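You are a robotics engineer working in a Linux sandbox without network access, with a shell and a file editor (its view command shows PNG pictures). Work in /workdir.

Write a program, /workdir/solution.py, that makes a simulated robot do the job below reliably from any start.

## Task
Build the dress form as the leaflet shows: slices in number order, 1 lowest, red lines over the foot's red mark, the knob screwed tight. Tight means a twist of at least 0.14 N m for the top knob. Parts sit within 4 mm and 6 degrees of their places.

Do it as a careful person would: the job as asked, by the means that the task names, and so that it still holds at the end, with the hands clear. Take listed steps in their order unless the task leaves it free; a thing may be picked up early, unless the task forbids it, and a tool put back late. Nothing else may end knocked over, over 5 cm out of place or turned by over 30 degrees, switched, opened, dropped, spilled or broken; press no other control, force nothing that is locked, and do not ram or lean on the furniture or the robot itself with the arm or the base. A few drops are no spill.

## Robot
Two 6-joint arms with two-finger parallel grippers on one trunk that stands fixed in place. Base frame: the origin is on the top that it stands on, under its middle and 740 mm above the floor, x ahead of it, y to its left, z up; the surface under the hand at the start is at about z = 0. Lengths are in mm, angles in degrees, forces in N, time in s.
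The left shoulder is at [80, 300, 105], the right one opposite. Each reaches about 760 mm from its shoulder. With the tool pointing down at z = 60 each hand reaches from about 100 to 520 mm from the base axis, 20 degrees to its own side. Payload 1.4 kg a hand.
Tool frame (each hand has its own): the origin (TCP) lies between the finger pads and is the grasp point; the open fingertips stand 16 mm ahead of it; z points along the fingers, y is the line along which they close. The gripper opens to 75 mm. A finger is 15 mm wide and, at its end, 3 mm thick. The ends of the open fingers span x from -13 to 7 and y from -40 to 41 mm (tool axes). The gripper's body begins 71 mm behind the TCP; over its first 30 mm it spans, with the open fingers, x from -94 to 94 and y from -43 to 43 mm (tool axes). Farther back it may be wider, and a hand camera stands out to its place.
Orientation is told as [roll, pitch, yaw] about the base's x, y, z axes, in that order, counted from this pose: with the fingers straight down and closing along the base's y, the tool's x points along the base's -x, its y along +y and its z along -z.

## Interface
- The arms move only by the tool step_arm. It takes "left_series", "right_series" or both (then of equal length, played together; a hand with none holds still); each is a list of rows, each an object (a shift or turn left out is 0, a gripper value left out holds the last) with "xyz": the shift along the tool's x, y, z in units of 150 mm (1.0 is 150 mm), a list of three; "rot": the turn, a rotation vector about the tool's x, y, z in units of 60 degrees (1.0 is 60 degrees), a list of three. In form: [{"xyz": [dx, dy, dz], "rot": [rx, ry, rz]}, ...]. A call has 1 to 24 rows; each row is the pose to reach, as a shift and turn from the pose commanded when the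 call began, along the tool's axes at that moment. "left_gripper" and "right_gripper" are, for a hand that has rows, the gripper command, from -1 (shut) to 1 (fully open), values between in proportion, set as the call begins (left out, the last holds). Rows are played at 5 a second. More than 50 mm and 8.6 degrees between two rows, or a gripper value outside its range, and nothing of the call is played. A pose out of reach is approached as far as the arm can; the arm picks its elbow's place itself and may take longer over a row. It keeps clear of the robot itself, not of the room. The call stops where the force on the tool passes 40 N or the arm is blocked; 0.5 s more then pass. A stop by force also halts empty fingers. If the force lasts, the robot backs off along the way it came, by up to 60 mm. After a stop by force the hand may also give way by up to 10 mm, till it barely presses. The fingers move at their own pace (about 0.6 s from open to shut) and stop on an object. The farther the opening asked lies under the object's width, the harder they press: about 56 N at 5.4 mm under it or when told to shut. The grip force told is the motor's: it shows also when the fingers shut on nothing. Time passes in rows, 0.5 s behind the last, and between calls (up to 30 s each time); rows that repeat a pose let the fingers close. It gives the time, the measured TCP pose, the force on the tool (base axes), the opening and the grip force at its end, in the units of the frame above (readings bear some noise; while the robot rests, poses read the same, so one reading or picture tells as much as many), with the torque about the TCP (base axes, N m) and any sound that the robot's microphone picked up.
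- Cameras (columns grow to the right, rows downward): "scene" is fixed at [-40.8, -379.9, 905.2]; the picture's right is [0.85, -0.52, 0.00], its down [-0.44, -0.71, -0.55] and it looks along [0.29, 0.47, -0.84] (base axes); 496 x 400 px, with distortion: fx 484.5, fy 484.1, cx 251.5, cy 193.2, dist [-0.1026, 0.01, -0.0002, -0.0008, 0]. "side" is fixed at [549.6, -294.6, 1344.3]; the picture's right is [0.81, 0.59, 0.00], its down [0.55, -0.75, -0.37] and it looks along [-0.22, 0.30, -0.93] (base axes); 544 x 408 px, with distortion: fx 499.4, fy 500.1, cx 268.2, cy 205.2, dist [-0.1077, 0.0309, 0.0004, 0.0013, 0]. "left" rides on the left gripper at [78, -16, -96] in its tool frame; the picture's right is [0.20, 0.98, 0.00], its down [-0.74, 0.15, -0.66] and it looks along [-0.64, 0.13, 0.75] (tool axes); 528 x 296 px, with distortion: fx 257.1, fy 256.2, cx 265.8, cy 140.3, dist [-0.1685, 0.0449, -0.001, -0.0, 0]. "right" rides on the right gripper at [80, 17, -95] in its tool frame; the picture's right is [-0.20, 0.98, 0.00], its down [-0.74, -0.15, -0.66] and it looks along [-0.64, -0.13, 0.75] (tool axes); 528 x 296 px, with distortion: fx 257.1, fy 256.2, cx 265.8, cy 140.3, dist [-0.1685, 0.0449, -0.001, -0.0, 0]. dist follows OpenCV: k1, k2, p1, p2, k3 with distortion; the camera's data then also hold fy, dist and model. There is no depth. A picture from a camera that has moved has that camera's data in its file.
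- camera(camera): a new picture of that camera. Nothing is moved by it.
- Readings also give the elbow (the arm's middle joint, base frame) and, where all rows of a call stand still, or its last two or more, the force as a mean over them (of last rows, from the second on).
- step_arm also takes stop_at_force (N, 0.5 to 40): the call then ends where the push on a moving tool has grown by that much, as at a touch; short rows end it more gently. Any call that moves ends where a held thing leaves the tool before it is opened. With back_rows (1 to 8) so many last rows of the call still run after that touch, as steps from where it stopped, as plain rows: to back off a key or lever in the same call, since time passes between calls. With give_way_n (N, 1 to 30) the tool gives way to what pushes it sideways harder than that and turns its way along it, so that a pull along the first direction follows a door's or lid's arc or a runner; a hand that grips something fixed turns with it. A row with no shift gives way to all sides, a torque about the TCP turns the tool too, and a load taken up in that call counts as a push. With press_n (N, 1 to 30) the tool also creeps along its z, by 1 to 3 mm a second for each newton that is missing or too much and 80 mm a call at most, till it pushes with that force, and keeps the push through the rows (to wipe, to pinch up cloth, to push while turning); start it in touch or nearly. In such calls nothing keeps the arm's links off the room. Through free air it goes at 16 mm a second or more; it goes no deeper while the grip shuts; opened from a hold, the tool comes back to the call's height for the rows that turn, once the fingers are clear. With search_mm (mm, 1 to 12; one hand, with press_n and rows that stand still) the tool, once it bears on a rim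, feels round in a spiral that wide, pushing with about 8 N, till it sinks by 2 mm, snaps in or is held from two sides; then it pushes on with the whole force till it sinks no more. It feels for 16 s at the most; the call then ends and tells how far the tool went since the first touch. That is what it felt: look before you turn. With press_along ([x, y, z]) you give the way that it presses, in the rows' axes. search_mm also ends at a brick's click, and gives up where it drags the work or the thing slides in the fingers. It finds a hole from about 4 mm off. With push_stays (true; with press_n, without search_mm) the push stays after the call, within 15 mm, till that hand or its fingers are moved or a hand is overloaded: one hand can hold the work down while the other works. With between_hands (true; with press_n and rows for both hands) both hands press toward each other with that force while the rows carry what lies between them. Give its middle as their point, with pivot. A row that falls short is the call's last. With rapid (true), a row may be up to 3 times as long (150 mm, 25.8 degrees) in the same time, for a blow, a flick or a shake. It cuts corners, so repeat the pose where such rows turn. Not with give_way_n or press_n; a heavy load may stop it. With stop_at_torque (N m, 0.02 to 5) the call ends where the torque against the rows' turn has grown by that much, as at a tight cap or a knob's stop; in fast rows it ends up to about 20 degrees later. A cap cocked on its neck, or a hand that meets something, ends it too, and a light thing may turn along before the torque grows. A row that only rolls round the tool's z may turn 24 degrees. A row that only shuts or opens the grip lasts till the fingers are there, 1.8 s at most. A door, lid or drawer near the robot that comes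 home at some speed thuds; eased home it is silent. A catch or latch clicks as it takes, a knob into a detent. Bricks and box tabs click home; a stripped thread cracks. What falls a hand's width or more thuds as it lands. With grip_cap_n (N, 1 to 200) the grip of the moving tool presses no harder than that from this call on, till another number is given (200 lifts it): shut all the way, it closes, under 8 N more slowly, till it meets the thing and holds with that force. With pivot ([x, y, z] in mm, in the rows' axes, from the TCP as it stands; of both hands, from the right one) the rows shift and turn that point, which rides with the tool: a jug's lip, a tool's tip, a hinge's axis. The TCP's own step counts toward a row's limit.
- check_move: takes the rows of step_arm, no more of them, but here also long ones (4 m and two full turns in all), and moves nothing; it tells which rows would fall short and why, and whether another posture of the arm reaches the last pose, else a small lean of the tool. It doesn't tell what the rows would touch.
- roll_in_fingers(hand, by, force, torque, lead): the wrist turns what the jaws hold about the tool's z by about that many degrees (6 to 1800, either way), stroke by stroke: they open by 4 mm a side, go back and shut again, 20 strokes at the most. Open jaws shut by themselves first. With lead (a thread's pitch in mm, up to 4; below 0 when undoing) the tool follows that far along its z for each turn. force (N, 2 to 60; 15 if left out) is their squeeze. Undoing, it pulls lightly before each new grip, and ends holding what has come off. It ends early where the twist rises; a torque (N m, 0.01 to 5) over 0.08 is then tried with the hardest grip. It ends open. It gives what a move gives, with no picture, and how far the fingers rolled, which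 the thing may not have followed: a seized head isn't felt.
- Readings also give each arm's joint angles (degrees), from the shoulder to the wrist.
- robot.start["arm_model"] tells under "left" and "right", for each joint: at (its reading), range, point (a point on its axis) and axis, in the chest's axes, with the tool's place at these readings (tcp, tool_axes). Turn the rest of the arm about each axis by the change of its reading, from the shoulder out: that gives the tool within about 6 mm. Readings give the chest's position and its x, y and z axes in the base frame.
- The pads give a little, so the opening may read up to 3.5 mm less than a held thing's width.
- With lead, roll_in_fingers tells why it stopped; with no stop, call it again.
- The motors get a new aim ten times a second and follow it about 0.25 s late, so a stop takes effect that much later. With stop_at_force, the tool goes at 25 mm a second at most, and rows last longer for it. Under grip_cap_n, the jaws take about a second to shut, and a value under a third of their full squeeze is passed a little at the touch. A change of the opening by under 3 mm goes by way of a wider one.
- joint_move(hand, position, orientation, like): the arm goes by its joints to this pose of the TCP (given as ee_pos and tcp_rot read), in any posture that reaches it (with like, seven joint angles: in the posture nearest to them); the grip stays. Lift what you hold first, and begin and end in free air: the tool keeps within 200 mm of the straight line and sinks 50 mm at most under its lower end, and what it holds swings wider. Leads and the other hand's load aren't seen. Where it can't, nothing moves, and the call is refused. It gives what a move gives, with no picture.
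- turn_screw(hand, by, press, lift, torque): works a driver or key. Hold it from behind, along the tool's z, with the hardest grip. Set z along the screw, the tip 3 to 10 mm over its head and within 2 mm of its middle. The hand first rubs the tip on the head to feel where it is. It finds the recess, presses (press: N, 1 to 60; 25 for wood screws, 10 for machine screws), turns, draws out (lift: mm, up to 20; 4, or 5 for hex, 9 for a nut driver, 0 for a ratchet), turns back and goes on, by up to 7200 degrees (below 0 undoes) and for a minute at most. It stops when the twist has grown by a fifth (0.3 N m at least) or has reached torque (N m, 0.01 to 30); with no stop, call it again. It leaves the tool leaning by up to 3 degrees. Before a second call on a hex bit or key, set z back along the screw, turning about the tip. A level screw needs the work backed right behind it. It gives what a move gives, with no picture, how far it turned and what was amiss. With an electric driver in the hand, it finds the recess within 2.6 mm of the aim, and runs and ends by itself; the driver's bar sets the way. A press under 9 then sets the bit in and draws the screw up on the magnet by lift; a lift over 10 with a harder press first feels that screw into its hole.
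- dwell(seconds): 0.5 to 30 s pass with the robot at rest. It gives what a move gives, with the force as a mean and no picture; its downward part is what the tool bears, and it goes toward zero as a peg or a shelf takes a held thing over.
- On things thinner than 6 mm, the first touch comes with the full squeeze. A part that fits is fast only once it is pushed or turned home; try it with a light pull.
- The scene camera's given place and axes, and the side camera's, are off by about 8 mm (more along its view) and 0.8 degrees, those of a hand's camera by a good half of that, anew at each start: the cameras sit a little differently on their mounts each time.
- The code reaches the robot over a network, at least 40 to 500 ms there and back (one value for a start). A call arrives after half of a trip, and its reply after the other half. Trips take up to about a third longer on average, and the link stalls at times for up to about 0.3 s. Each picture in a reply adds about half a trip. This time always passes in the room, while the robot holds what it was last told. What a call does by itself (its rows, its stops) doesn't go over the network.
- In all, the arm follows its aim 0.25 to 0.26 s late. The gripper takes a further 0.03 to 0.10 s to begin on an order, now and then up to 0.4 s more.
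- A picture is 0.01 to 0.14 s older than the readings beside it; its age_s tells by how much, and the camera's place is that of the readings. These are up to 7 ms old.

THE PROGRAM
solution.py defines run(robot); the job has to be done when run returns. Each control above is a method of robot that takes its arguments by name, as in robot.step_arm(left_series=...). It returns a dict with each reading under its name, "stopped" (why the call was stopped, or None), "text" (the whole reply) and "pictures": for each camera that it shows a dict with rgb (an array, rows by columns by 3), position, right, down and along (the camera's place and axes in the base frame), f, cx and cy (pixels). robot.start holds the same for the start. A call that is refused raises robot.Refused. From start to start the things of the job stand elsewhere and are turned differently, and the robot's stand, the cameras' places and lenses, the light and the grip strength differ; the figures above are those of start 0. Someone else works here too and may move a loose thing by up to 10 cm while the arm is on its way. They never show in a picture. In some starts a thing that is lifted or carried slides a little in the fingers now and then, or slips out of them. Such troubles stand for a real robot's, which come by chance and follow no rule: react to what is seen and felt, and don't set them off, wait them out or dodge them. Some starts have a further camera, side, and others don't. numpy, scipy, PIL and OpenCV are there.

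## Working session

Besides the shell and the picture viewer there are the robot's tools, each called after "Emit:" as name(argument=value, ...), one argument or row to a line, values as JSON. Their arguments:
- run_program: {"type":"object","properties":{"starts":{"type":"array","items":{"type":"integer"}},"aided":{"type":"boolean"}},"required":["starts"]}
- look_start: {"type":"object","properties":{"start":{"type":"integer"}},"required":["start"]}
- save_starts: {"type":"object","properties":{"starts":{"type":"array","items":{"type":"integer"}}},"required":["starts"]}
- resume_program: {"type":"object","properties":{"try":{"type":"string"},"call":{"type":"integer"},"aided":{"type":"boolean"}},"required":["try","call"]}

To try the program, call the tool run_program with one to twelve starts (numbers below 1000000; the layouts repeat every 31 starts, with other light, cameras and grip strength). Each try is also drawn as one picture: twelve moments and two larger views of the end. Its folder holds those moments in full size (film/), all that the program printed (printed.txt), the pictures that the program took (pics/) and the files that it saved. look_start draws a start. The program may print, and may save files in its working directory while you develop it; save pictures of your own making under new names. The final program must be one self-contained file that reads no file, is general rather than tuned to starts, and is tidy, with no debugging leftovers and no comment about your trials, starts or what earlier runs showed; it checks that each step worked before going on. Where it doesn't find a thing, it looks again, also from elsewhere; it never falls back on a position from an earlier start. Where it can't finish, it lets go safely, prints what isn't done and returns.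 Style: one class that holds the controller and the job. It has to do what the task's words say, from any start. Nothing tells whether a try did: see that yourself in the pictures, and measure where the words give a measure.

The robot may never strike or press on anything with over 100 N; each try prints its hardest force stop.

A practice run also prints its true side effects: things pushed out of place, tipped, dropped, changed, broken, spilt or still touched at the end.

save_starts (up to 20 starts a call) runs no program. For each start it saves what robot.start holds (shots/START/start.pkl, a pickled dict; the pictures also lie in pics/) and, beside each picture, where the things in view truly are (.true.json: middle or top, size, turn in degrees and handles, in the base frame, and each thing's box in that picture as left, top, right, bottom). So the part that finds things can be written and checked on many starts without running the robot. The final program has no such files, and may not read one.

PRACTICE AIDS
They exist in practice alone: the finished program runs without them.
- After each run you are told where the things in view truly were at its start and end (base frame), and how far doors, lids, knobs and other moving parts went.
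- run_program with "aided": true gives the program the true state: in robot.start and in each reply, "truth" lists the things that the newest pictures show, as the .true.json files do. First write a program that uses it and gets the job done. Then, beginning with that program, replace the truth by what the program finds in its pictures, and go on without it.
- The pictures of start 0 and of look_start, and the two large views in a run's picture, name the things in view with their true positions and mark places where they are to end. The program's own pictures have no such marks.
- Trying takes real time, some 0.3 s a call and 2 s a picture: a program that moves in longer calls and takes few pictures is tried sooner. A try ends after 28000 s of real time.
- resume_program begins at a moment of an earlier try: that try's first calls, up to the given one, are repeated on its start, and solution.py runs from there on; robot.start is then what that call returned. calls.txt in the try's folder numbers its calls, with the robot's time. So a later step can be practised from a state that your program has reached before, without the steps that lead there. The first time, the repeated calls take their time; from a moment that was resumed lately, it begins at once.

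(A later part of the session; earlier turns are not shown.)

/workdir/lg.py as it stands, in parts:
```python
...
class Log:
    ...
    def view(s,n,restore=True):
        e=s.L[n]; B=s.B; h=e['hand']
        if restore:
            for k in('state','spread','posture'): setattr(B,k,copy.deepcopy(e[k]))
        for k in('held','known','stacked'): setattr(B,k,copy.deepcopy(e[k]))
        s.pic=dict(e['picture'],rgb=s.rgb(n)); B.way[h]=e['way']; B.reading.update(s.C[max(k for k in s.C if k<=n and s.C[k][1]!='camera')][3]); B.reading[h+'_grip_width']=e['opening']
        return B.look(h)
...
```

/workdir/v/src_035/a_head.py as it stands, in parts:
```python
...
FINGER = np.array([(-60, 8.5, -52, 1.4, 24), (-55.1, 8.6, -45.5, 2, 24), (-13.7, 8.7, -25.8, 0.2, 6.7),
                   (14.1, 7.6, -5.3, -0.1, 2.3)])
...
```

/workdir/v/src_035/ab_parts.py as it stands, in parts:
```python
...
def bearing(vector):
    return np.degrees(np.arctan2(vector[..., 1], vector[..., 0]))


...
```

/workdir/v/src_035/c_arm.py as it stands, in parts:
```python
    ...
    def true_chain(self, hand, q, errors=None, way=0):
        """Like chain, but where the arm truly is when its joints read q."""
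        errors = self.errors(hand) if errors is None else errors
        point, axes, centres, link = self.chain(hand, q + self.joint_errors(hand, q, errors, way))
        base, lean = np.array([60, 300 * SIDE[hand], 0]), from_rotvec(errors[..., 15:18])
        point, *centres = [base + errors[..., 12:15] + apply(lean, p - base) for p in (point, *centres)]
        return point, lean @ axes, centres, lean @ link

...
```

```bash
cd /workdir; f(){ echo "-- $1"; grep -v "  see \|lower\|settle" runs/035_start$1/detail.txt | sed -n "/===== $2/,/===== $3/p" | cut -c1-150; }; f 57 "slice 9" neck; f 60 "slice 9" neck; f 72 "slice 5" "slice 6"; f 72 "slice 8" "slice 9"; f 61 "slice 9" neck; f 79 collar fit; grep "stroke\|gap" runs/035_start79/detail.txt | tail -12 | cut -c1-170
```

```text
-- 57
532 ===== slice 9
532 drag left slice 9 [468. 324.   0.] [491.3 244.3  81.5]
551 find slice 9 True [476.3 318.3  86.6] None
559 find slice 9 True [475.3 318.4  86.6] None
559 drag left slice 9 [404. 332.   0.] [475.3 318.4  86.6]
574 find slice 9 True [420.6 330.7  90.2] None
582 find slice 9 True [419.6 330.6  90. ] None
582 pick left slice 9 180 20.0 [419.6 330.6  90. ]
593    load sc 0.73 ag 0.82 moved [ 1.8 -0.8  0.1] [ 1.6 -0.1 -0.7] tilt 2.3 true 2 w 39.6
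593 put left [412.  340.  203.3]
595    load sc 0.74 ag 0.80 moved [ 0. -0.  0.] [0.1 0.  0. ] tilt 0.4 true 1 w 39.6
600 pick left slice 9 180 35.0 [414.2 340.7 203.7]
609    load sc 0.67 ag 0.72 moved [ 0.8 -0.4  0.6] [ 0.3 -0.3  0.1] tilt 0.1 true 0 w 39.2
611    load sc 0.65 ag 0.67 moved [ 0.3  0.  -0.2] [ 0.1 -0.2  0. ] tilt 0.3 true 0 w 39.2
619 ===== neck
-- 60
460 ===== slice 9
460 drag left slice 9 [436.  20.   0.] [486.9  65.7  83.9]
479 find slice 9 True [481.8  55.3  84. ] None
487 find slice 9 True [480.7  55.8  83.5] None
487 drag left slice 9 [428.  12.   0.] [480.7  55.8  83.5]
506 find slice 9 True [464.6  29.4  81.2] None
514 find slice 9 True [464.3  29.5  81.2] None
514 pick right slice 9 0 28.0 [464.3  29.5  81.2]
527    load sc 0.62 ag 0.71 moved [-0.9 -0.4 -0.8] [ 0.1  0.2 -0.5] tilt 0.5 true 1 w 40.7
527 put right [444.  -84.  353.1]
529    load sc 0.68 ag 0.76 moved [-0.  0.  0.] [ 0.1 -0.   0. ] tilt 0.5 true 1 w 40.7
534 pick left slice 9 0 41.0 [444.4 -85.  352.8]
546    load sc 0.57 ag 0.63 moved [-0.1 -1.4 -0.3] [-1.3  0.4  0.7] tilt 1.8 true 2 w 38.5
548    load sc 0.55 ag 0.61 moved [ 0.  -0.1 -0.1] [-0.  -0.3  0.1] tilt 0.4 true 1 w 38.5
550    load sc 0.55 ag 0.59 moved [0.  0.1 0. ] [-0.1  0.1 -0.2] tilt 0.2 true 1 w 38.5
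558 ===== neck
-- 72
242 ===== slice 5
242 drag left slice 5 [204. 428.   0.] [142.6 376.6  17.8]
245 pick left slice 5 330 -9.0 [142.1 376.3  18. ]
254    load sc 0.68 ag 0.88 moved [-5.   0.7 -1.2] [-3.4  0.6 20.5] tilt 0.8 true 1 w 43.6
254 put left [164.  484.  177.3]
257    load sc 0.72 ag 0.89 moved [ 0.1  0.1 -0.1] [-0.3  0.3  0. ] tilt 0.1 true 0 w 43.6
262 pick left slice 5 180 35.0 [162.9 483.8 177. ]
272    load sc 0.73 ag 0.80 moved [-0.5  2.3  0.3] [-1.1 -0.4  1.1] tilt 1.1 true 1 w 42.1
274    load sc 0.75 ag 0.80 moved [ 0.3 -0.1 -0.2] [ 0.2  0.3 -0.1] tilt 0.3 true 0 w 41.9
283 ===== slice 6
-- 72
368 ===== slice 8
368 drag left slice 8 [460. 516.   0.] [492.5 449.5  88.5]
384 find slice 8 True [467.  510.5  88.3] None
392 find slice 8 True [466.6 510.4  88.5] None
392 drag left slice 8 [484. 580.   0.] [466.6 510.4  88.5]
407 find slice 8 True [491.4 573.5  87.8] None
415 find slice 8 True [491.9 572.9  87.8] None
415 drag left slice 8 [452. 516.   0.] [491.9 572.9  87.8]
433 find slice 8 True [459.2 522.5  88.1] None
441 find slice 8 True [459.7 522.5  88.3] None
441 pick left slice 8 0 10.0 [459.7 522.5  88.3]
453    load sc 0.74 ag 0.90 moved [1.  0.9 2.1] [-7.9  0.1  1. ] tilt 7.9 true 9 w 47.9
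453 put left [324.  532.  144.6]
455    load sc 0.72 ag 0.89 moved [-0.1  0.1  0.1] [-0.2 -0.   0.1] tilt 0.8 true 2 w 47.9
460 pick left slice 8 180 35.0 [323.5 533.8 144.8]
472    load sc 0.65 ag 0.70 moved [-0.3  2.1 -0.7] [-1.6  0.5  0.7] tilt 1.3 true 1 w 50.6
474    load sc 0.69 ag 0.71 moved [-0.2  0.1  0.2] [-0.3 -0.  -0.1] tilt 0.3 true 0 w 50.6
484 ===== slice 9
-- 61
459 ===== slice 9
459 pick left slice 9 0 20.0 [446.4  32.3 355.2]
479 find slice 9 True [448.8  32.9 354.9] None
487 find slice 9 True [448.6  32.7 355.1] None
487 pick left slice 9 0 20.0 [448.6  32.7 355.1]
507 find slice 9 True [449.8  31.7 355.4] None
515 find slice 9 True [449.8  31.8 355.2] None
515 pick left slice 9 0 20.0 [449.8  31.8 355.2]
528    load sc 0.69 ag 0.80 moved [-0.6  0.6  1.1] [-5.4  0.8  1.2] tilt 5.8 true 6 w 39.8
528 put left [460.   44.  277.6]
530    load sc 0.62 ag 0.76 moved [ 0.2  0.  -0.2] [-0.3  0.2 -0. ] tilt 0.4 true 1 w 39.8
535 pick right slice 9 180 35.0 [460.8  45.1 277.1]
544    load sc 0.53 ag 0.64 moved [ 1.6 -0.8 -1.2] [-0.1  1.3  1.1] tilt 1.4 true 1 w 40.3
546    load sc 0.56 ag 0.66 moved [-0.4 -0.1  0.5] [ 0.1 -0.3  0.6] tilt 0.2 true 1 w 40.3
557 ===== neck
-- 79
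543 ===== collar
543 pick right collar 345 20.0 [ 508.1 -229.     0.2]
556    load sc 0.75 ag 0.82 moved [-2.2  1.  -0.2] [-0.9 -0.3  0.6] tilt 0.9 true 0 w 28.5
556 put right [ 452.  -188.   318.2]
558    load sc 0.78 ag 0.80 moved [-0.4 -0.1  0.6] [ 0.2  0.1 -0.1] tilt 0.8 true 1 w 28.5
568 find collar True [ 453.  -188.2    1. ] 0.632085156875188
576 find collar True [ 452.9 -188.3    1.3] 0.632085156875188
576 pick left collar 310 44.0 [ 452.9 -188.3    1.3]
597 find collar True [ 451.7 -190.4    1.1] 0.632085156875188
605 find collar True [ 452.  -190.1    1.1] 0.632085156875188
605 pick left collar 310 41.0 [ 452.  -190.1    1.1]
616    load sc 0.75 ag 0.78 moved [ 1.3  0.2 -0.6] [0.1 0.4 0.1] tilt 0.5 true 0 w 27.5
618    load sc 0.78 ag 0.81 moved [-0.3 -0.1  0.4] [ 0.2 -0.2 -0.5] tilt 0.6 true 0 w 27.5
620    load sc 0.77 ag 0.81 moved [ 0.  -0.1 -0.1] [-0.1  0.  -0.1] tilt 0.1 true 0 w 27.5
629 ===== fit_knob
870 stroke 200 (84.0, np.False_) [0.04, 0.07, 0.0, 0.09, 0.05, 0.04]
871    gap 2.5 ([357.0, 51.0, 256.0], 102.0, 0, -57.0)
880 stroke 200 (84.0, np.False_) [0.05, 0.06, 0.05, 0.06, 0.03, 0.0]
881    gap 1.9 ([356.0, 51.0, 255.0], 19.0, 0, -57.0)
890 stroke 200 (84.0, np.False_) [0.08, -0.01, 0.1, 0.04, 0.04, 0.08]
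891    gap 1.7 ([356.0, 51.0, 255.0], -65.0, 0, -57.0)
900 stroke 200 (84.0, np.False_) [0.0, 0.07, 0.07, 0.02, 0.07, 0.07]
901    gap 1.4 ([356.0, 51.0, 255.0], -150.0, 0, -57.0)
910 stroke 200 (84.0, np.False_) [-0.01, 0.07, 0.07, 0.17, 0.21, 0.28]
911    gap 1.3 ([357.0, 56.0, 255.0], 129.0, 0, -70.0)
916 stroke 200 (28.0, np.True_) [0.15, 0.36]
917    gap 0.8 ([362.0, 61.0, 255.0], 105.0, 0, -93.0)
```

```bash
cd /workdir; cat > t42.py <<'EOF'
from lg import *
for run,a,b,h in(('035_start79',583,588,'left'),('034_start53',531,536,'left'),('035_start60',466,473,'left'),('035_start60',493,500,'left'),('035_start72',373,379,'left')):
    L=Log(run); print(run); B=L.B; n=max(k for k in L.L if k<=a); L.view(n)
    for k in range(a,b+1):
        _,kind,arg,r=L.C[k]
        if kind!='step_arm': continue
        p,A=B.true_chain(h,r['q'])[:2]; c=p+A@[FINGER[-1,1]-1,0,FINGER[-1,0]]; pa,Aa=B.true_chain(h,r['aim'])[:2]
        print('  ',k,r['by'],'corner',c.round(1),'aim',(pa+Aa@[6.6,0,14.1]).round(1),'tilt %.0f head %.0f'%(np.degrees(np.arccos(-A[2,2])),bearing(A[:,2])),'F',r[h+'_force'],'w',r[h+'_grip_width'],(r['stopped'] or '')[:30])
EOF
python3 t42.py
```

```text
035_start79
   583 slide corner [ 453.6 -190.4    4.1] aim [ 456.8 -187.    -1.9] tilt 44 head -48 F [-1.3, 1.5, -0.1] w 47.0 
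   584 slide corner [ 455.  -188.6    1.8] aim [ 458.1 -185.4   -3.8] tilt 44 head -48 F [-1.3, 2.5, -0.5] w 47.0 
   585 grip corner [ 455.6 -189.2    2.5] aim [ 458.1 -185.4   -3.8] tilt 44 head -48 F [-0.6, 1.7, -0.4] w 27.5 
   586 rise corner [ 453.6 -191.4   68.3] aim [ 455.1 -189.6   62.7] tilt 44 head -48 F [-1.0, 0.7, -0.9] w 0.0 
   587 travel corner [ 454.  -190.8   68.3] aim [ 454.  -190.8   68.3] tilt 44 head -48 F [0.6, 0.0, 0.5] w 0.0 stopped in row 1 (left hand): 
   588 rise corner [ 453.5 -192.1  101.9] aim [ 453.7 -191.1   98.5] tilt 45 head -48 F [1.8, -4.2, 1.0] w 0.0 
034_start53
   531 slide corner [466.6 166.6   2.6] aim [465.8 165.4  -2.9] tilt 32 head -22 F [-1.2, -0.5, 4.7] w 47.7 
   532 slide corner [466.5 166.2   2.5] aim [464.7 165.1  -4.7] tilt 32 head -22 F [-1.7, 0.1, 3.7] w 47.7 
   533 grip corner [467.  166.5   2.4] aim [464.7 165.1  -4.7] tilt 32 head -22 F [-0.4, 0.5, 2.5] w 27.9 
   534 rise corner [467.6 167.1  60.1] aim [466.9 166.6  62.4] tilt 32 head -22 F [-0.2, 0.4, -0.2] w 0.0 
   535 travel corner [467.2 167.8  60.2] aim [467.2 167.8  60.2] tilt 32 head -22 F [1.2, -0.1, 0.4] w 0.0 stopped in row 2 (left hand): 
   536 rise corner [465.9 167.9  86.7] aim [467.1 167.2  90.1] tilt 31 head -22 F [-2.8, 1.0, -1.3] w 0.0 
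035_start60
   466 slide corner [486.6  61.1  21.1] aim [487.1  65.4  16.7] tilt 40 head -100 F [0.9, -0.3, -0.3] w 0.0 
   467 slide corner [486.3  62.9  21. ] aim [487.6  67.7  16.4] tilt 40 head -100 F [-1.2, -0.1, 0.2] w 0.0 
   468 slide corner [487.7  63.3  19.3] aim [489.5  68.8  16.1] tilt 40 head -100 F [-1.0, 1.2, 0.1] w 0.0 
   469 slide corner [488.5  63.6  20. ] aim [489.4  69.6  17.7] tilt 40 head -100 F [1.3, 0.3, 0.3] w 0.0 
   470 slide corner [487.8  63.9  20. ] aim [488.5  70.2  18.7] tilt 40 head -100 F [1.0, 0.2, 0.2] w 0.0 
   471 slide corner [487.   61.7  19. ] aim [487.9  67.6   6.7] tilt 41 head -99 F [0.5, 0.4, 3.3] w 0.0 
   472 trace corner [436.2  18.7   5.4] aim [436.3  24.    6.9] tilt 40 head -100 F [-2.2, 1.2, -0.3] w 0.0 
   473 rise corner [434.1  14.3  62.3] aim [436.7  19.3  65.2] tilt 40 head -100 F [-0.8, 0.0, 0.0] w 0.0 
035_start60
   493 slide corner [482.4  52.6  23.2] aim [481.6  56.3  18.7] tilt 40 head -99 F [-0.4, 2.0, 1.3] w 0.0 
   494 slide corner [479.8  54.1  18.7] aim [479.5  57.2  16.4] tilt 40 head -101 F [-3.5, 0.8, 0.4] w 0.0 
   495 slide corner [480.4  53.3  19.2] aim [481.4  56.9  19.7] tilt 40 head -100 F [1.5, 0.4, 0.1] w 0.0 
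   496 slide corner [479.5  54.2  19.5] aim [481.9  57.5  22.3] tilt 40 head -100 F [-0.1, 1.1, -0.3] w 0.0 
   497 slide corner [482.5  53.7  24.3] aim [483.6  57.7  23.8] tilt 40 head -100 F [-0.1, -0.3, 0.9] w 0.0 
   498 slide corner [482.4  53.6  16.6] aim [481.8  58.4   6.5] tilt 41 head -99 F [2.1, 0.6, 4.2] w 0.0 
   499 trace corner [429.1   9.3   8.5] aim [428.9  16.1   6.7] tilt 40 head -100 F [0.3, 0.1, -0.4] w 0.0 
   500 rise corner [426.7   5.   64.8] aim [429.6   9.9  68.5] tilt 40 head -100 F [-0.4, -0.1, -1.0] w 0.0 
035_start72
   373 grip corner [479.9 448.9  40.7] aim [480.3 448.6  39.6] tilt 40 head 0 F [-1.3, 0.0, 0.3] w 0.0 
   374 slide corner [492.4 448.4  19.2] aim [494.3 448.2  20.1] tilt 40 head -0 F [-1.6, 0.1, 0.0] w 0.0 
   375 slide corner [494.7 448.1  21. ] aim [495.9 448.4  22.2] tilt 40 head 0 F [-0.4, 0.1, 0.1] w 0.0 
   376 slide corner [497.1 450.   17.9] aim [493.6 448.6   8.5] tilt 41 head 0 F [-0.1, -1.2, 1.4] w 0.0 
   377 trace corner [465.5 514.2  15.7] aim [460.3 515.6   8.5] tilt 41 head -0 F [-2.4, -1.5, 0.9] w 0.0 
   378 rise corner [466.  511.7  71.2] aim [465.7 513.6  75.6] tilt 41 head -0 F [-0.6, -0.2, 0.0] w 0.0 
   379 travel corner [336.2 522.2 143.6] aim [334.9 524.4 145.1] tilt 20 head -13 F [-0.3, -0.3, -1.2] w 0.0 
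```

```bash
cd /workdir && ls && wc -l src/*.py && cat build.py
```

```text
ba.py
base.py
bexp.py
build.py
c1.py
c2.py
c3.py
c4.py
cal0.pkl
cal0.py
calx.py
cam.py
cov.py
d1.py
d2.py
d3.py
d4.py
d5.py
d6.py
d7.py
dbg.py
dev.py
ed.py
exp.py
fal.py
fri.py
fri2.py
fri3.py
g1.py
g2.py
g3.py
g4.py
gat.py
k0.py
k1.py
k2.py
kin.py
lay.py
laydraw.py
lg.py
log.pkl
mock.py
mont.py
pics
runs
s1.py
shots
solution.py
src
start0
t1.py
t10.py
t11.py
t12.py
t13.py
t14.py
t15.py
t16.py
t17.py
t18.py
t19.py
t2.py
t20.py
t21.py
t22.py
t23.py
t24.py
t25.py
t26.py
t27.py
t28.py
t29.py
t3.py
t30.py
t31.py
t32.py
t33.py
t34.py
t35.py
t36.py
t37.py
t38.py
t39.py
t4.py
t40.py
t41.py
t42.py
t5.py
t6.py
t7.py
t8.py
t9.py
v
   137 src/a_head.py
    58 src/ab_parts.py
   128 src/b_shapes.py
   320 src/c_arm.py
   238 src/d_see.py
   364 src/e_find.py
   273 src/f_plan.py
   549 src/g_job.py
  2067 total
import sys,glob
s=''.join(open(p).read() for p in sorted(glob.glob('src/*.py')))
if len(sys.argv)>1: s=s[:s.index('\ndef run(robot)')]+'\n'+open('dbg.py').read()+open(sys.argv[1]).read()
compile(s,'solution.py','exec'); open('solution.py','w').write(s)
```

```bash
cd /workdir && cat src/a_head.py src/ab_parts.py src/b_shapes.py
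```

```text
"""Builds the dress form: stem, hem plate, slices 1 to 9, neck and collar go on the rod, then the knob.

Lengths are in mm and angles in degrees. The arms' readings are some millimetres and degrees off, so
a Kalman filter learns each arm's errors, together with the places of the parts, from the edges that
the hand cameras see. All planning is done in that corrected frame.
"""
import contextlib
import itertools
from types import SimpleNamespace

import cv2
import numpy as np
from scipy import ndimage
from scipy.spatial import cKDTree
from scipy.spatial.transform import Rotation

UP = np.array([0., 0, 1])
ROOM_CORNER, ROOM_SIZE, ROOM_CELL = np.array([-96., -600, 0]), np.array([864, 1504, 400]), 8

# ---------------------------------------------------------------- the robot

SIDE = {"left": 1, "right": -1}
JOINT_LOW = np.array([-148., -88, 2, -88, 2, -118])
JOINT_HIGH = np.array([173., 118, 175, 88, 178, 118])
JOINT_LEVERS = np.array([7, 8, 6, 4, 3.5, 2.2])  # rough mm of motion a degree
MOST_ASTRAY = 56.0  # a tool farther than this from its command counts as blocked
FINGERS_DOWN = np.diag([-1., 1, -1])
WRIST_TO_TCP = np.array([44, 0, 166.3])
FULL_OPEN = 75.0
GENTLE_GRIP, FIRM_GRIP, FULL_GRIP = 20, 45, 200  # caps on the grip force in N

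# Joint angles that keep an arm out of the way, and those from which its camera overlooks the table.
PARKED = np.array([-60., -5, 70, 60, 90, 0])
SURVEY = np.array([
    [45, -10, 85, 76, 60, 100], [25, 5, 69, 76, 45, 95], [0, -12, 93, 76, 45, 105], [-25, 5, 73, 76, 40, 100],
    [-50, -10, 88, 76, 45, 95], [-75, 10, 68, 76, 40, 100], [-60, -5, 83, 76, 135, -105],
    [-40, 10, 65, 76, 135, -100], [-15, -10, 88, 76, 135, -100], [10, 5, 69, 76, 140, -95],
    [35, -5, 83, 76, 135, -105], [55, 10, 66, 76, 135, -100]], float)

# Spread of an arm's unknown errors, in the order of the filter's state.
ARM_ERRORS = np.concatenate([
    [0.8, 0.8, 0.8, 3.5, 3.5, 3.5],         # joint offsets
    [4.0, 4.0, 4.0, 0.5, 0.5, 0.5],         # camera mount: shift, turn
    [5.0, 5.0, 5.0, 0.7, 1.0, 0.01],        # arm base: shift, turn
    [0.01, 0.1, 0.1, 1.0, 1.0, 1.0],        # sag per N m of gravity load
    [0.12, 0.05, 0.05, 0.05, 0.05, 0.1],    # play, to the side of the last motion
    [0.01, 0.05, 0.05, 0.15, 0.15, 0.15],   # play, to the side of the gravity load
    [0.06, 0.05, 0.05, 0.1, 0.1, 0.1],      # what is left over, which holds only near one posture
])

# A finger's sections along the tool's z: z, x of the near and the far side, inner and outer y of the near side.
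FINGER = np.array([(-60, 8.5, -52, 1.4, 24), (-55.1, 8.6, -45.5, 2, 24), (-13.7, 8.7, -25.8, 0.2, 6.7),
                   (14.1, 7.6, -5.3, -0.1, 2.3)])

# The hand as balls in the tool frame: x, y, z, radius. The fingers' y counts from the pad outward.
FINGER_BALLS = np.array([[4.5, 1, 13.5, 3], [-2.5, 1, 13.5, 3], [4.5, 0.5, 5, 4], [-7, 0.5, 5, 4], [3, 0.5, -5, 6],
                         [-13, 0.5, -5, 6], [0, 1.5, -18, 9], [-19, 1.5, -18, 9], [-3, 5, -36, 13], [-25, 5, -36, 13],
                         [-5, 10, -56, 16], [-32, 10, -56, 16], [-58, 10, -64, 14]])
BODY_BALLS = np.array([[x, y, -78, 19] for x in (-7, -36, -65) for y in (-30, 0, 30)]
                      + [[-84, 0, -92, 19]] + [[-44, 0, z, 35] for z in (-110, -140, -170, -200)], float)
CAMERA_BALLS = np.array([[5, -6, -121, 11], [25, -9, -120, 11], [45, -12, -119, 11], [65, -15, -117, 11],
                         [91, -18, -110, 20]], float)

# The arms' bases with their plates, and the camera pole, as upright cylinders: x, y, radius, height.
BASE_POSTS = [(60, y + shift, radius, height) for y in (300, -300)
              for shift, radius, height in ((0, 67, 118), (-68, 55, 48), (68, 55, 48))]
ROBOT_POSTS = BASE_POSTS + [(0, 0, 52, 50), (0, 0, 44, 68), (0, 0, 32, 125), (-3, 0, 26, 1000)]

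# ---------------------------------------------------------------- the parts

SLICES = [f"slice {number}" for number in range(1, 10)]
PARTS = ["stem", "hem plate"] + SLICES + ["neck", "collar", "knob"]
THINGS = ["foot"] + PARTS
TAPERED = SLICES[7:]  # their sides slope, so the pads can ride up on them
REVERSIBLE = ["stem", "hem plate", "neck", "collar"]  # both their ends are alike

# Turned things: radius and height along the outline, from the lower rim to the top's hole or middle.
PROFILES = {
    "foot": [(52, 0), (53.3, 8), (52.7, 12.2), (19.8, 13), (17, 20), (0.1, 20)],
    "stem": [(16, 0), (16, 4), (11.7, 9.2), (13, 15.8), (11.8, 24.9), (15.6, 25.9), (16, 32), (5.8, 32)],
    "hem plate": [(26.5, 0), (26.6, 9), (5.9, 9)],
    "neck": [(12.9, 0), (13.1, 18), (5.8, 18)],
    "collar": [(14.6, 0), (14.7, 9), (6, 9)],
    "knob": [(11.5, 0), (12.7, 17.5), (11, 20.4), (3.7, 25.9), (0.1, 27)],
}
# The rod: half width and height of its square shaft and lead-in, then radius and height of its round stud.
SHAFT = [(4, 20), (4, 234), (2.5, 240)]
STUD = [(2.5, 240.5), (2.5, 249.7)]
ROD_TOP = 250.0
FOOT_MARK = [(-9.7, -27.6, 13.3), (9.7, -27.6, 13.3), (0, -51.2, 13.3)]

# The torso at every half slice, from below: half length, depth to the red line's side, depth behind.
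TORSO = np.array([
    (40.9, 25.4, 27.5), (42.5, 26.7, 28.8), (43.1, 27.1, 29.7), (42.2, 27.1, 28.6), (41.2, 26.5, 28.4),
    (38.3, 25.2, 25.5), (35.1, 24.0, 23.1), (31.7, 21.8, 20.8), (29.5, 20.8, 19.7), (30.3, 21.5, 19.7),
    (31.4, 23.0, 20.7), (33.2, 26.7, 22.0), (35.5, 30.0, 22.6), (37.1, 29.0, 23.4), (38.5, 28.0, 24.3),
    (41.5, 24.2, 23.2), (43.6, 20.3, 22.3), (38.3, 17.6, 19.6), (25.2, 15.6, 16.9)])
TORSO_ROUNDNESS = 2.4
SLICE_HEIGHT = 17.0
SLICE_HOLE = 4.3

# The pen strokes of the numbers 1 to 9, which stand on both ends of a slice's top.
NUMBERS = [
    [[(-4.7, 5.2), (-0.2, 6.8), (-0.2, -6.3)], [(-4.3, -6.3), (4.5, -6.3)]],
    [[(-4.8, 3.3), (-3.8, 5.7), (-0.4, 6.7), (2.9, 5.7), (3.8, 3), (2.6, 0.5), (-3.2, -3.7), (-4.8, -6.3),
      (4.2, -6.3)]],
    [[(-4.3, 4), (-3.2, 6.2), (-0.2, 6.8), (2.8, 6), (3.8, 3.7), (2.3, 1.2), (-1, 0.5), (2.7, -0.2), (4.2, -2.8),
      (3, -5.5), (-0.2, -6.3), (-3.3, -5.7), (-4.7, -3.3)]],
    [[(2.2, -6.3), (2.2, 6.8), (-4.8, -3), (4.8, -3)]],
    [[(3.7, 6.7), (-3.5, 6.7), (-4, 0.5), (0, 1.7), (3.2, 0.3), (4.3, -2.5), (3, -5.5), (-0.2, -6.3), (-3.2, -5.7),
      (-4.5, -3.8)]],
    [[(0.2, 3.3), (-1.8, 4.7), (-4.1, 3.5), (-5.1, -0.2), (-4.1, -3.5), (-2, -4.5), (0, -3.5), (0.7, -1.3),
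      (-0.1, 0.7), (-2, 1.3), (-4.6, -0.2)], [(4, -3.8), (4, -4.3)]],
    [[(-4.5, 6.7), (4.3, 6.7), (1, 1.2), (-1, -3.3), (-1.5, -6.3)]],
    [[(0, 0.5), (3, 1.3), (4, 3.7), (3, 6), (0, 6.7), (-3, 6), (-4, 3.7), (-3, 1.3), (3.2, -0.5), (4.3, -3.2),
      (3.2, -5.8), (0, -6.5), (-3.2, -5.8), (-4.3, -3.2), (-3.2, -0.5), (0, 0.5)]],
    [[(0.3, 0.3), (-2.5, -1.3), (-4.7, -0.5), (-5.3, 1.7), (-4.5, 3.8), (-2.5, 4.7), (-0.3, 3.7), (0.5, 0.3),
      (-0.3, -3.2), (-2.5, -4.3), (-4.8, -3.2)], [(3.7, -3.5), (3.7, -4)]],
]

# ---------------------------------------------------------------- the handling

TIP_HEIGHTS = {"stem": 8.0, "hem plate": 1.0, "collar": 1.0}  # of the fingertips over a part's base, if not 2
APPROACH = 60.0  # the straight way in to a part, and up from it
TABLE_TILTS = np.array([-28., -18, -9, 0, 10, 20, 28, 35, 42])  # from straight down
ROD_TILTS = np.array([32., 35, 38, 41, 44])  # the arm reaches the rod's top only with a tilted hand
ROD_TRIES = [(0, 0, 0), (0, 0, 0), (-2, 0, 0), (2, 0, 0), (0, 2, 0), (0, -2, 0), (-4, 0, 0), (4, 0, 0)]

# The foot is turned and shifted by its rod.
ROD_GRIP_HEIGHT = 215.0
ROD_OPENING = 48.0
ROD_APPROACH = 32.0
FOOT_LIFT = 45.0

KNOB_STARTED = 8.5  # gap to the collar under which the stud is in the knob's hole
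KNOB_STEP = 7.0
KNOB_TWIST = 0.2  # N m beyond the idle reading, well over the 0.14 that count as tight


class Trouble(Exception):
    """A step did not work."""


def rot(axis, angle):
    """Rotation matrices about x, y or z (axis 0, 1 or 2) for an array of angles."""
    angle = np.radians(angle)
    i, j = (axis + 1) % 3, (axis + 2) % 3
    matrix = np.zeros(np.shape(angle) + (3, 3))
    matrix[..., axis, axis] = 1
    matrix[..., i, i] = matrix[..., j, j] = np.cos(angle)
    matrix[..., j, i] = np.sin(angle)
    matrix[..., i, j] = -np.sin(angle)
    return matrix


def from_rotvec(vector):
    return Rotation.from_rotvec(vector, degrees=True).as_matrix()


def to_rotvec(matrix):
    return Rotation.from_matrix(matrix).as_rotvec(degrees=True)


def apply(matrix, vector):
    return (matrix @ np.asarray(vector, float)[..., None])[..., 0]


def inverse(matrix):
    return np.swapaxes(matrix, -1, -2)


def wrap(angle):
    return (angle + 180) % 360 - 180


def length(vector):
    return np.linalg.norm(vector, axis=-1)


def unit(vector):
    return vector / (length(vector)[..., None] + 1e-12)


def bearing(vector):
    return np.degrees(np.arctan2(vector[..., 1], vector[..., 0]))


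def post_gaps(points, posts):
    """The level distance of each point from each upright cylinder."""
    return np.hypot(points[..., 0, None] - posts[:, 0], points[..., 1, None] - posts[:, 1]) - posts[:, 2]


def hand_axes(heading, tilt):
    """Tool axes with a level closing line and the fingers tilted from straight down toward the heading."""
    return rot(2, heading) @ rot(1, -np.asarray(tilt)) @ FINGERS_DOWN


class DressFormBuilder:
    """Finds the parts, plans the arms' moves and builds the dress form."""

    def __init__(self, robot):
        self.robot = robot
        self.reading = dict(robot.start)
        self.random = np.random.default_rng(0)
        self.way = {hand: np.zeros(6) for hand in SIDE}
        self.aim = {hand: self.joints(hand) for hand in SIDE}
        self.aim_lost = set()
        self.snags = {hand: [] for hand in SIDE}
        self.shapes = self.make_shapes()
        self.patterns = self.make_patterns()
        self.held = {hand: None for hand in SIDE}
        self.stacked = []
        self.known = set()
        self.first_scores = {}
        self.builder = self.table = self.room = self.first_places = None
        self.start_filter()

    # ---------------------------------------------------------------- shapes

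    @staticmethod
    def mesh(rings, marks=()):
        """Faces and edges of a body given by counter-clockwise rings from below, and the edges of its marks.

        An edge has two ends, two normals, and a kind: smooth (0), sharp (1) or dark on its left (2).
        The spans tell where the pads meet the body, for every 5 degrees of the hand's heading.
        """
        steps = np.ceil(length(np.diff(rings, axis=0)).max(1) / 4).astype(int)
        rings = np.concatenate([rings[:1] * [0, 0, 1]] + [np.linspace(low, high, count, endpoint=False)
                                                          for low, high, count in zip(rings, rings[1:], steps)]
                               + [rings[-1:], rings[-1:] * 0 + rings[-1].mean(0) - 0.01 * UP])
        ahead = np.roll(rings, -1, 1)
        faces = np.stack([rings[:-1], ahead[:-1], ahead[1:], rings[1:]], 2)
        normals = unit(np.cross(faces[:, :, 2] - faces[:, :, 0], faces[:, :, 3] - faces[:, :, 1]))
        edges = np.concatenate([np.stack([rings[1:-1], ahead[1:-1], normals[:-1], normals[1:]], 2),
                                np.stack([rings[1:-2], rings[2:-1], np.roll(normals, 1, 1)[1:-1], normals[1:-1]], 2)])
        kinds = ((edges[:, :, 2] * edges[:, :, 3]).sum(-1) < 0.7).astype(int)
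        kinds[len(rings) - 3] = 1
        drawn = [np.stack([mark, np.roll(mark, -1, 0), 0 * mark + UP, 0 * mark + UP], 1) for mark in marks]
        turned = rings.reshape(-1, 3) @ rot(2, np.arange(0, 360, 5))
        across = turned[..., 1] * (np.abs(turned[..., 0]) < 8)
        return SimpleNamespace(faces=faces.reshape(-1, 4, 3), normals=normals.reshape(-1, 3),
                               spans=np.c_[across.min(1), across.max(1)],
                               edges=np.concatenate([edges.reshape(-1, 4, 3)] + drawn),
                               kinds=np.concatenate([kinds.ravel(), np.full(sum(map(len, marks)), 2)]),
                               height=rings[..., 2].max(), radius=length(rings[..., :2]).max())

    @staticmethod
    def torso_ring(size):
        angle = np.radians(np.arange(0, 360, 6))
        circle = np.stack([np.cos(angle), np.sin(angle)], -1)
        oval = circle / ((np.abs(circle) ** TORSO_ROUNDNESS).sum(-1, keepdims=True)) ** (1 / TORSO_ROUNDNESS)
        return oval * np.where(oval < 0, size[:2], size[::2])

    @staticmethod
    def ink(number):
        """The marks on a slice's top at 10 pixels a mm, y growing with the row: 1 black, 2 red."""
        half_length, front, _ = TORSO[2 * number]
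        image = np.zeros((1001, 1001), np.uint8)
        for end, stroke in itertools.product((-1, 1), NUMBERS[number - 1]):
            line = 500 + 10 * (np.array(stroke) + [end * (half_length + SLICE_HOLE) / 2, 0])
            cv2.polylines(image, [np.round(line).astype(np.int32)], False, 1, 15 if number in (6, 9) else 20)
        hole = round(10 * SLICE_HOLE)
        image[500 - hole:501 + hole, 500 - hole:501 + hole] = 1
        image[500 - round(10 * front):410, 487:514] = 2
        return image

    def make_shapes(self):
        def level(ring, height):
            return np.c_[ring, np.full(len(ring), height)]

        shapes = {}
        for name, profile in PROFILES.items():
            circle = rot(2, np.arange(0, 360, 5 if name == "foot" else 10))[:, :2, 0]
            corners = np.array(FOOT_MARK, float)
            marks = [np.linspace(corners, np.roll(corners, -1, 0), 17)[1:-1].swapaxes(0, 1).reshape(-1, 3)]
            shapes[name] = self.mesh(np.array([level(radius * circle, z) for radius, z in profile]),
                                     marks if name == "foot" else ())
        for number, name in enumerate(SLICES, 1):
            sizes = np.vander(np.linspace(0, 2, 5), 3) @ np.polyfit(range(3), TORSO[2 * number - 2:2 * number + 1], 2)
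            rings = [level(self.torso_ring(size), z) for size, z in zip(sizes, np.linspace(0, SLICE_HEIGHT, 5))]
            outlines = cv2.findContours(self.ink(number), cv2.RETR_LIST, cv2.CHAIN_APPROX_NONE)[0]
            marks = [level(outline[::-14, 0] / 10 - 50, SLICE_HEIGHT) for outline in outlines]
            shapes[name] = self.mesh(np.array(rings + [rings[-1] * [0.05, 0.05, 1]]), marks)
            shapes[name].kinds[length(shapes[name].edges[:, 0, :2]) < 3] = 0
        circle = rot(2, np.arange(15, 360, 30))[:, :2, 0]
        square = circle / np.abs(circle).max(1, keepdims=True)
        shapes["rod"] = self.mesh(np.array([level(half * square, z - ROD_TOP) for half, z in SHAFT]
                                           + [level(radius * circle, z - ROD_TOP) for radius, z in STUD]))
        heights = shapes["rod"].edges[:, :2, 2] + ROD_TOP
        shapes["rod"].kinds[heights.max(1) > SHAFT[1][1]] = 0
        shapes["rod"].kinds[np.isclose(heights, SHAFT[1][1]).all(1)] = 1
        for side in (1, -1):
            shapes["finger", side] = self.mesh(np.array([
                level(np.array([(near, inner), (near, outer), (far, outer), (far, 0)])[::side] * [1, side], z)
                for z, near, far, inner, outer in FINGER]))
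            shapes["finger", side].kinds[:] = 0
        return shapes

    @staticmethod
    def markings(colour):
        """Fine detail in brightness and in redness, from a view from above at 1.5 mm a pixel."""
        tone = np.log(colour + 0.08)
        tone = np.dstack([tone[..., 1], 1.5 * (tone[..., 0] - tone[..., 1])])
        return np.tanh(8 * (cv2.GaussianBlur(tone, (0, 0), 0.5) - cv2.GaussianBlur(tone, (0, 0), 2)))

    def make_patterns(self):
        """Each slice's markings at every 5 degrees of yaw, and the weight of each pixel."""
        patterns, weights = [], []
        for number in range(1, 10):
            top, counted = (cv2.fillPoly(np.zeros((1001, 1001), np.uint8),
                                         [np.int32(500.5 + 10 * self.torso_ring(size))], 1)
                            for size in (TORSO[2 * number], np.maximum(TORSO[2 * number], [34, 19, 19]) - 2))
            colours = np.float32([(0.72, 0.62, 0.48), (0.9, 0.8, 0.62), (0.25, 0.22, 0.18), (0.8, 0.2, 0.15)])
            image = cv2.GaussianBlur(np.dstack([colours[top + self.ink(number)], counted]), (0, 0), 11)
            for yaw in range(0, 360, 5):
                turn = 15 * rot(2, -yaw)[:2, :2]
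                small = cv2.warpAffine(image, np.c_[turn, 500 - turn @ [32, 32]], (65, 65),
                                       flags=cv2.WARP_INVERSE_MAP, borderMode=cv2.BORDER_REPLICATE)
                weights.append(np.repeat(small[..., 3].ravel(), 2))
                pattern = self.markings(small[..., :3]).ravel()
                patterns.append(pattern * weights[-1] / np.sqrt(pattern ** 2 @ weights[-1]))
        return np.float32(patterns), np.float32(weights)
```

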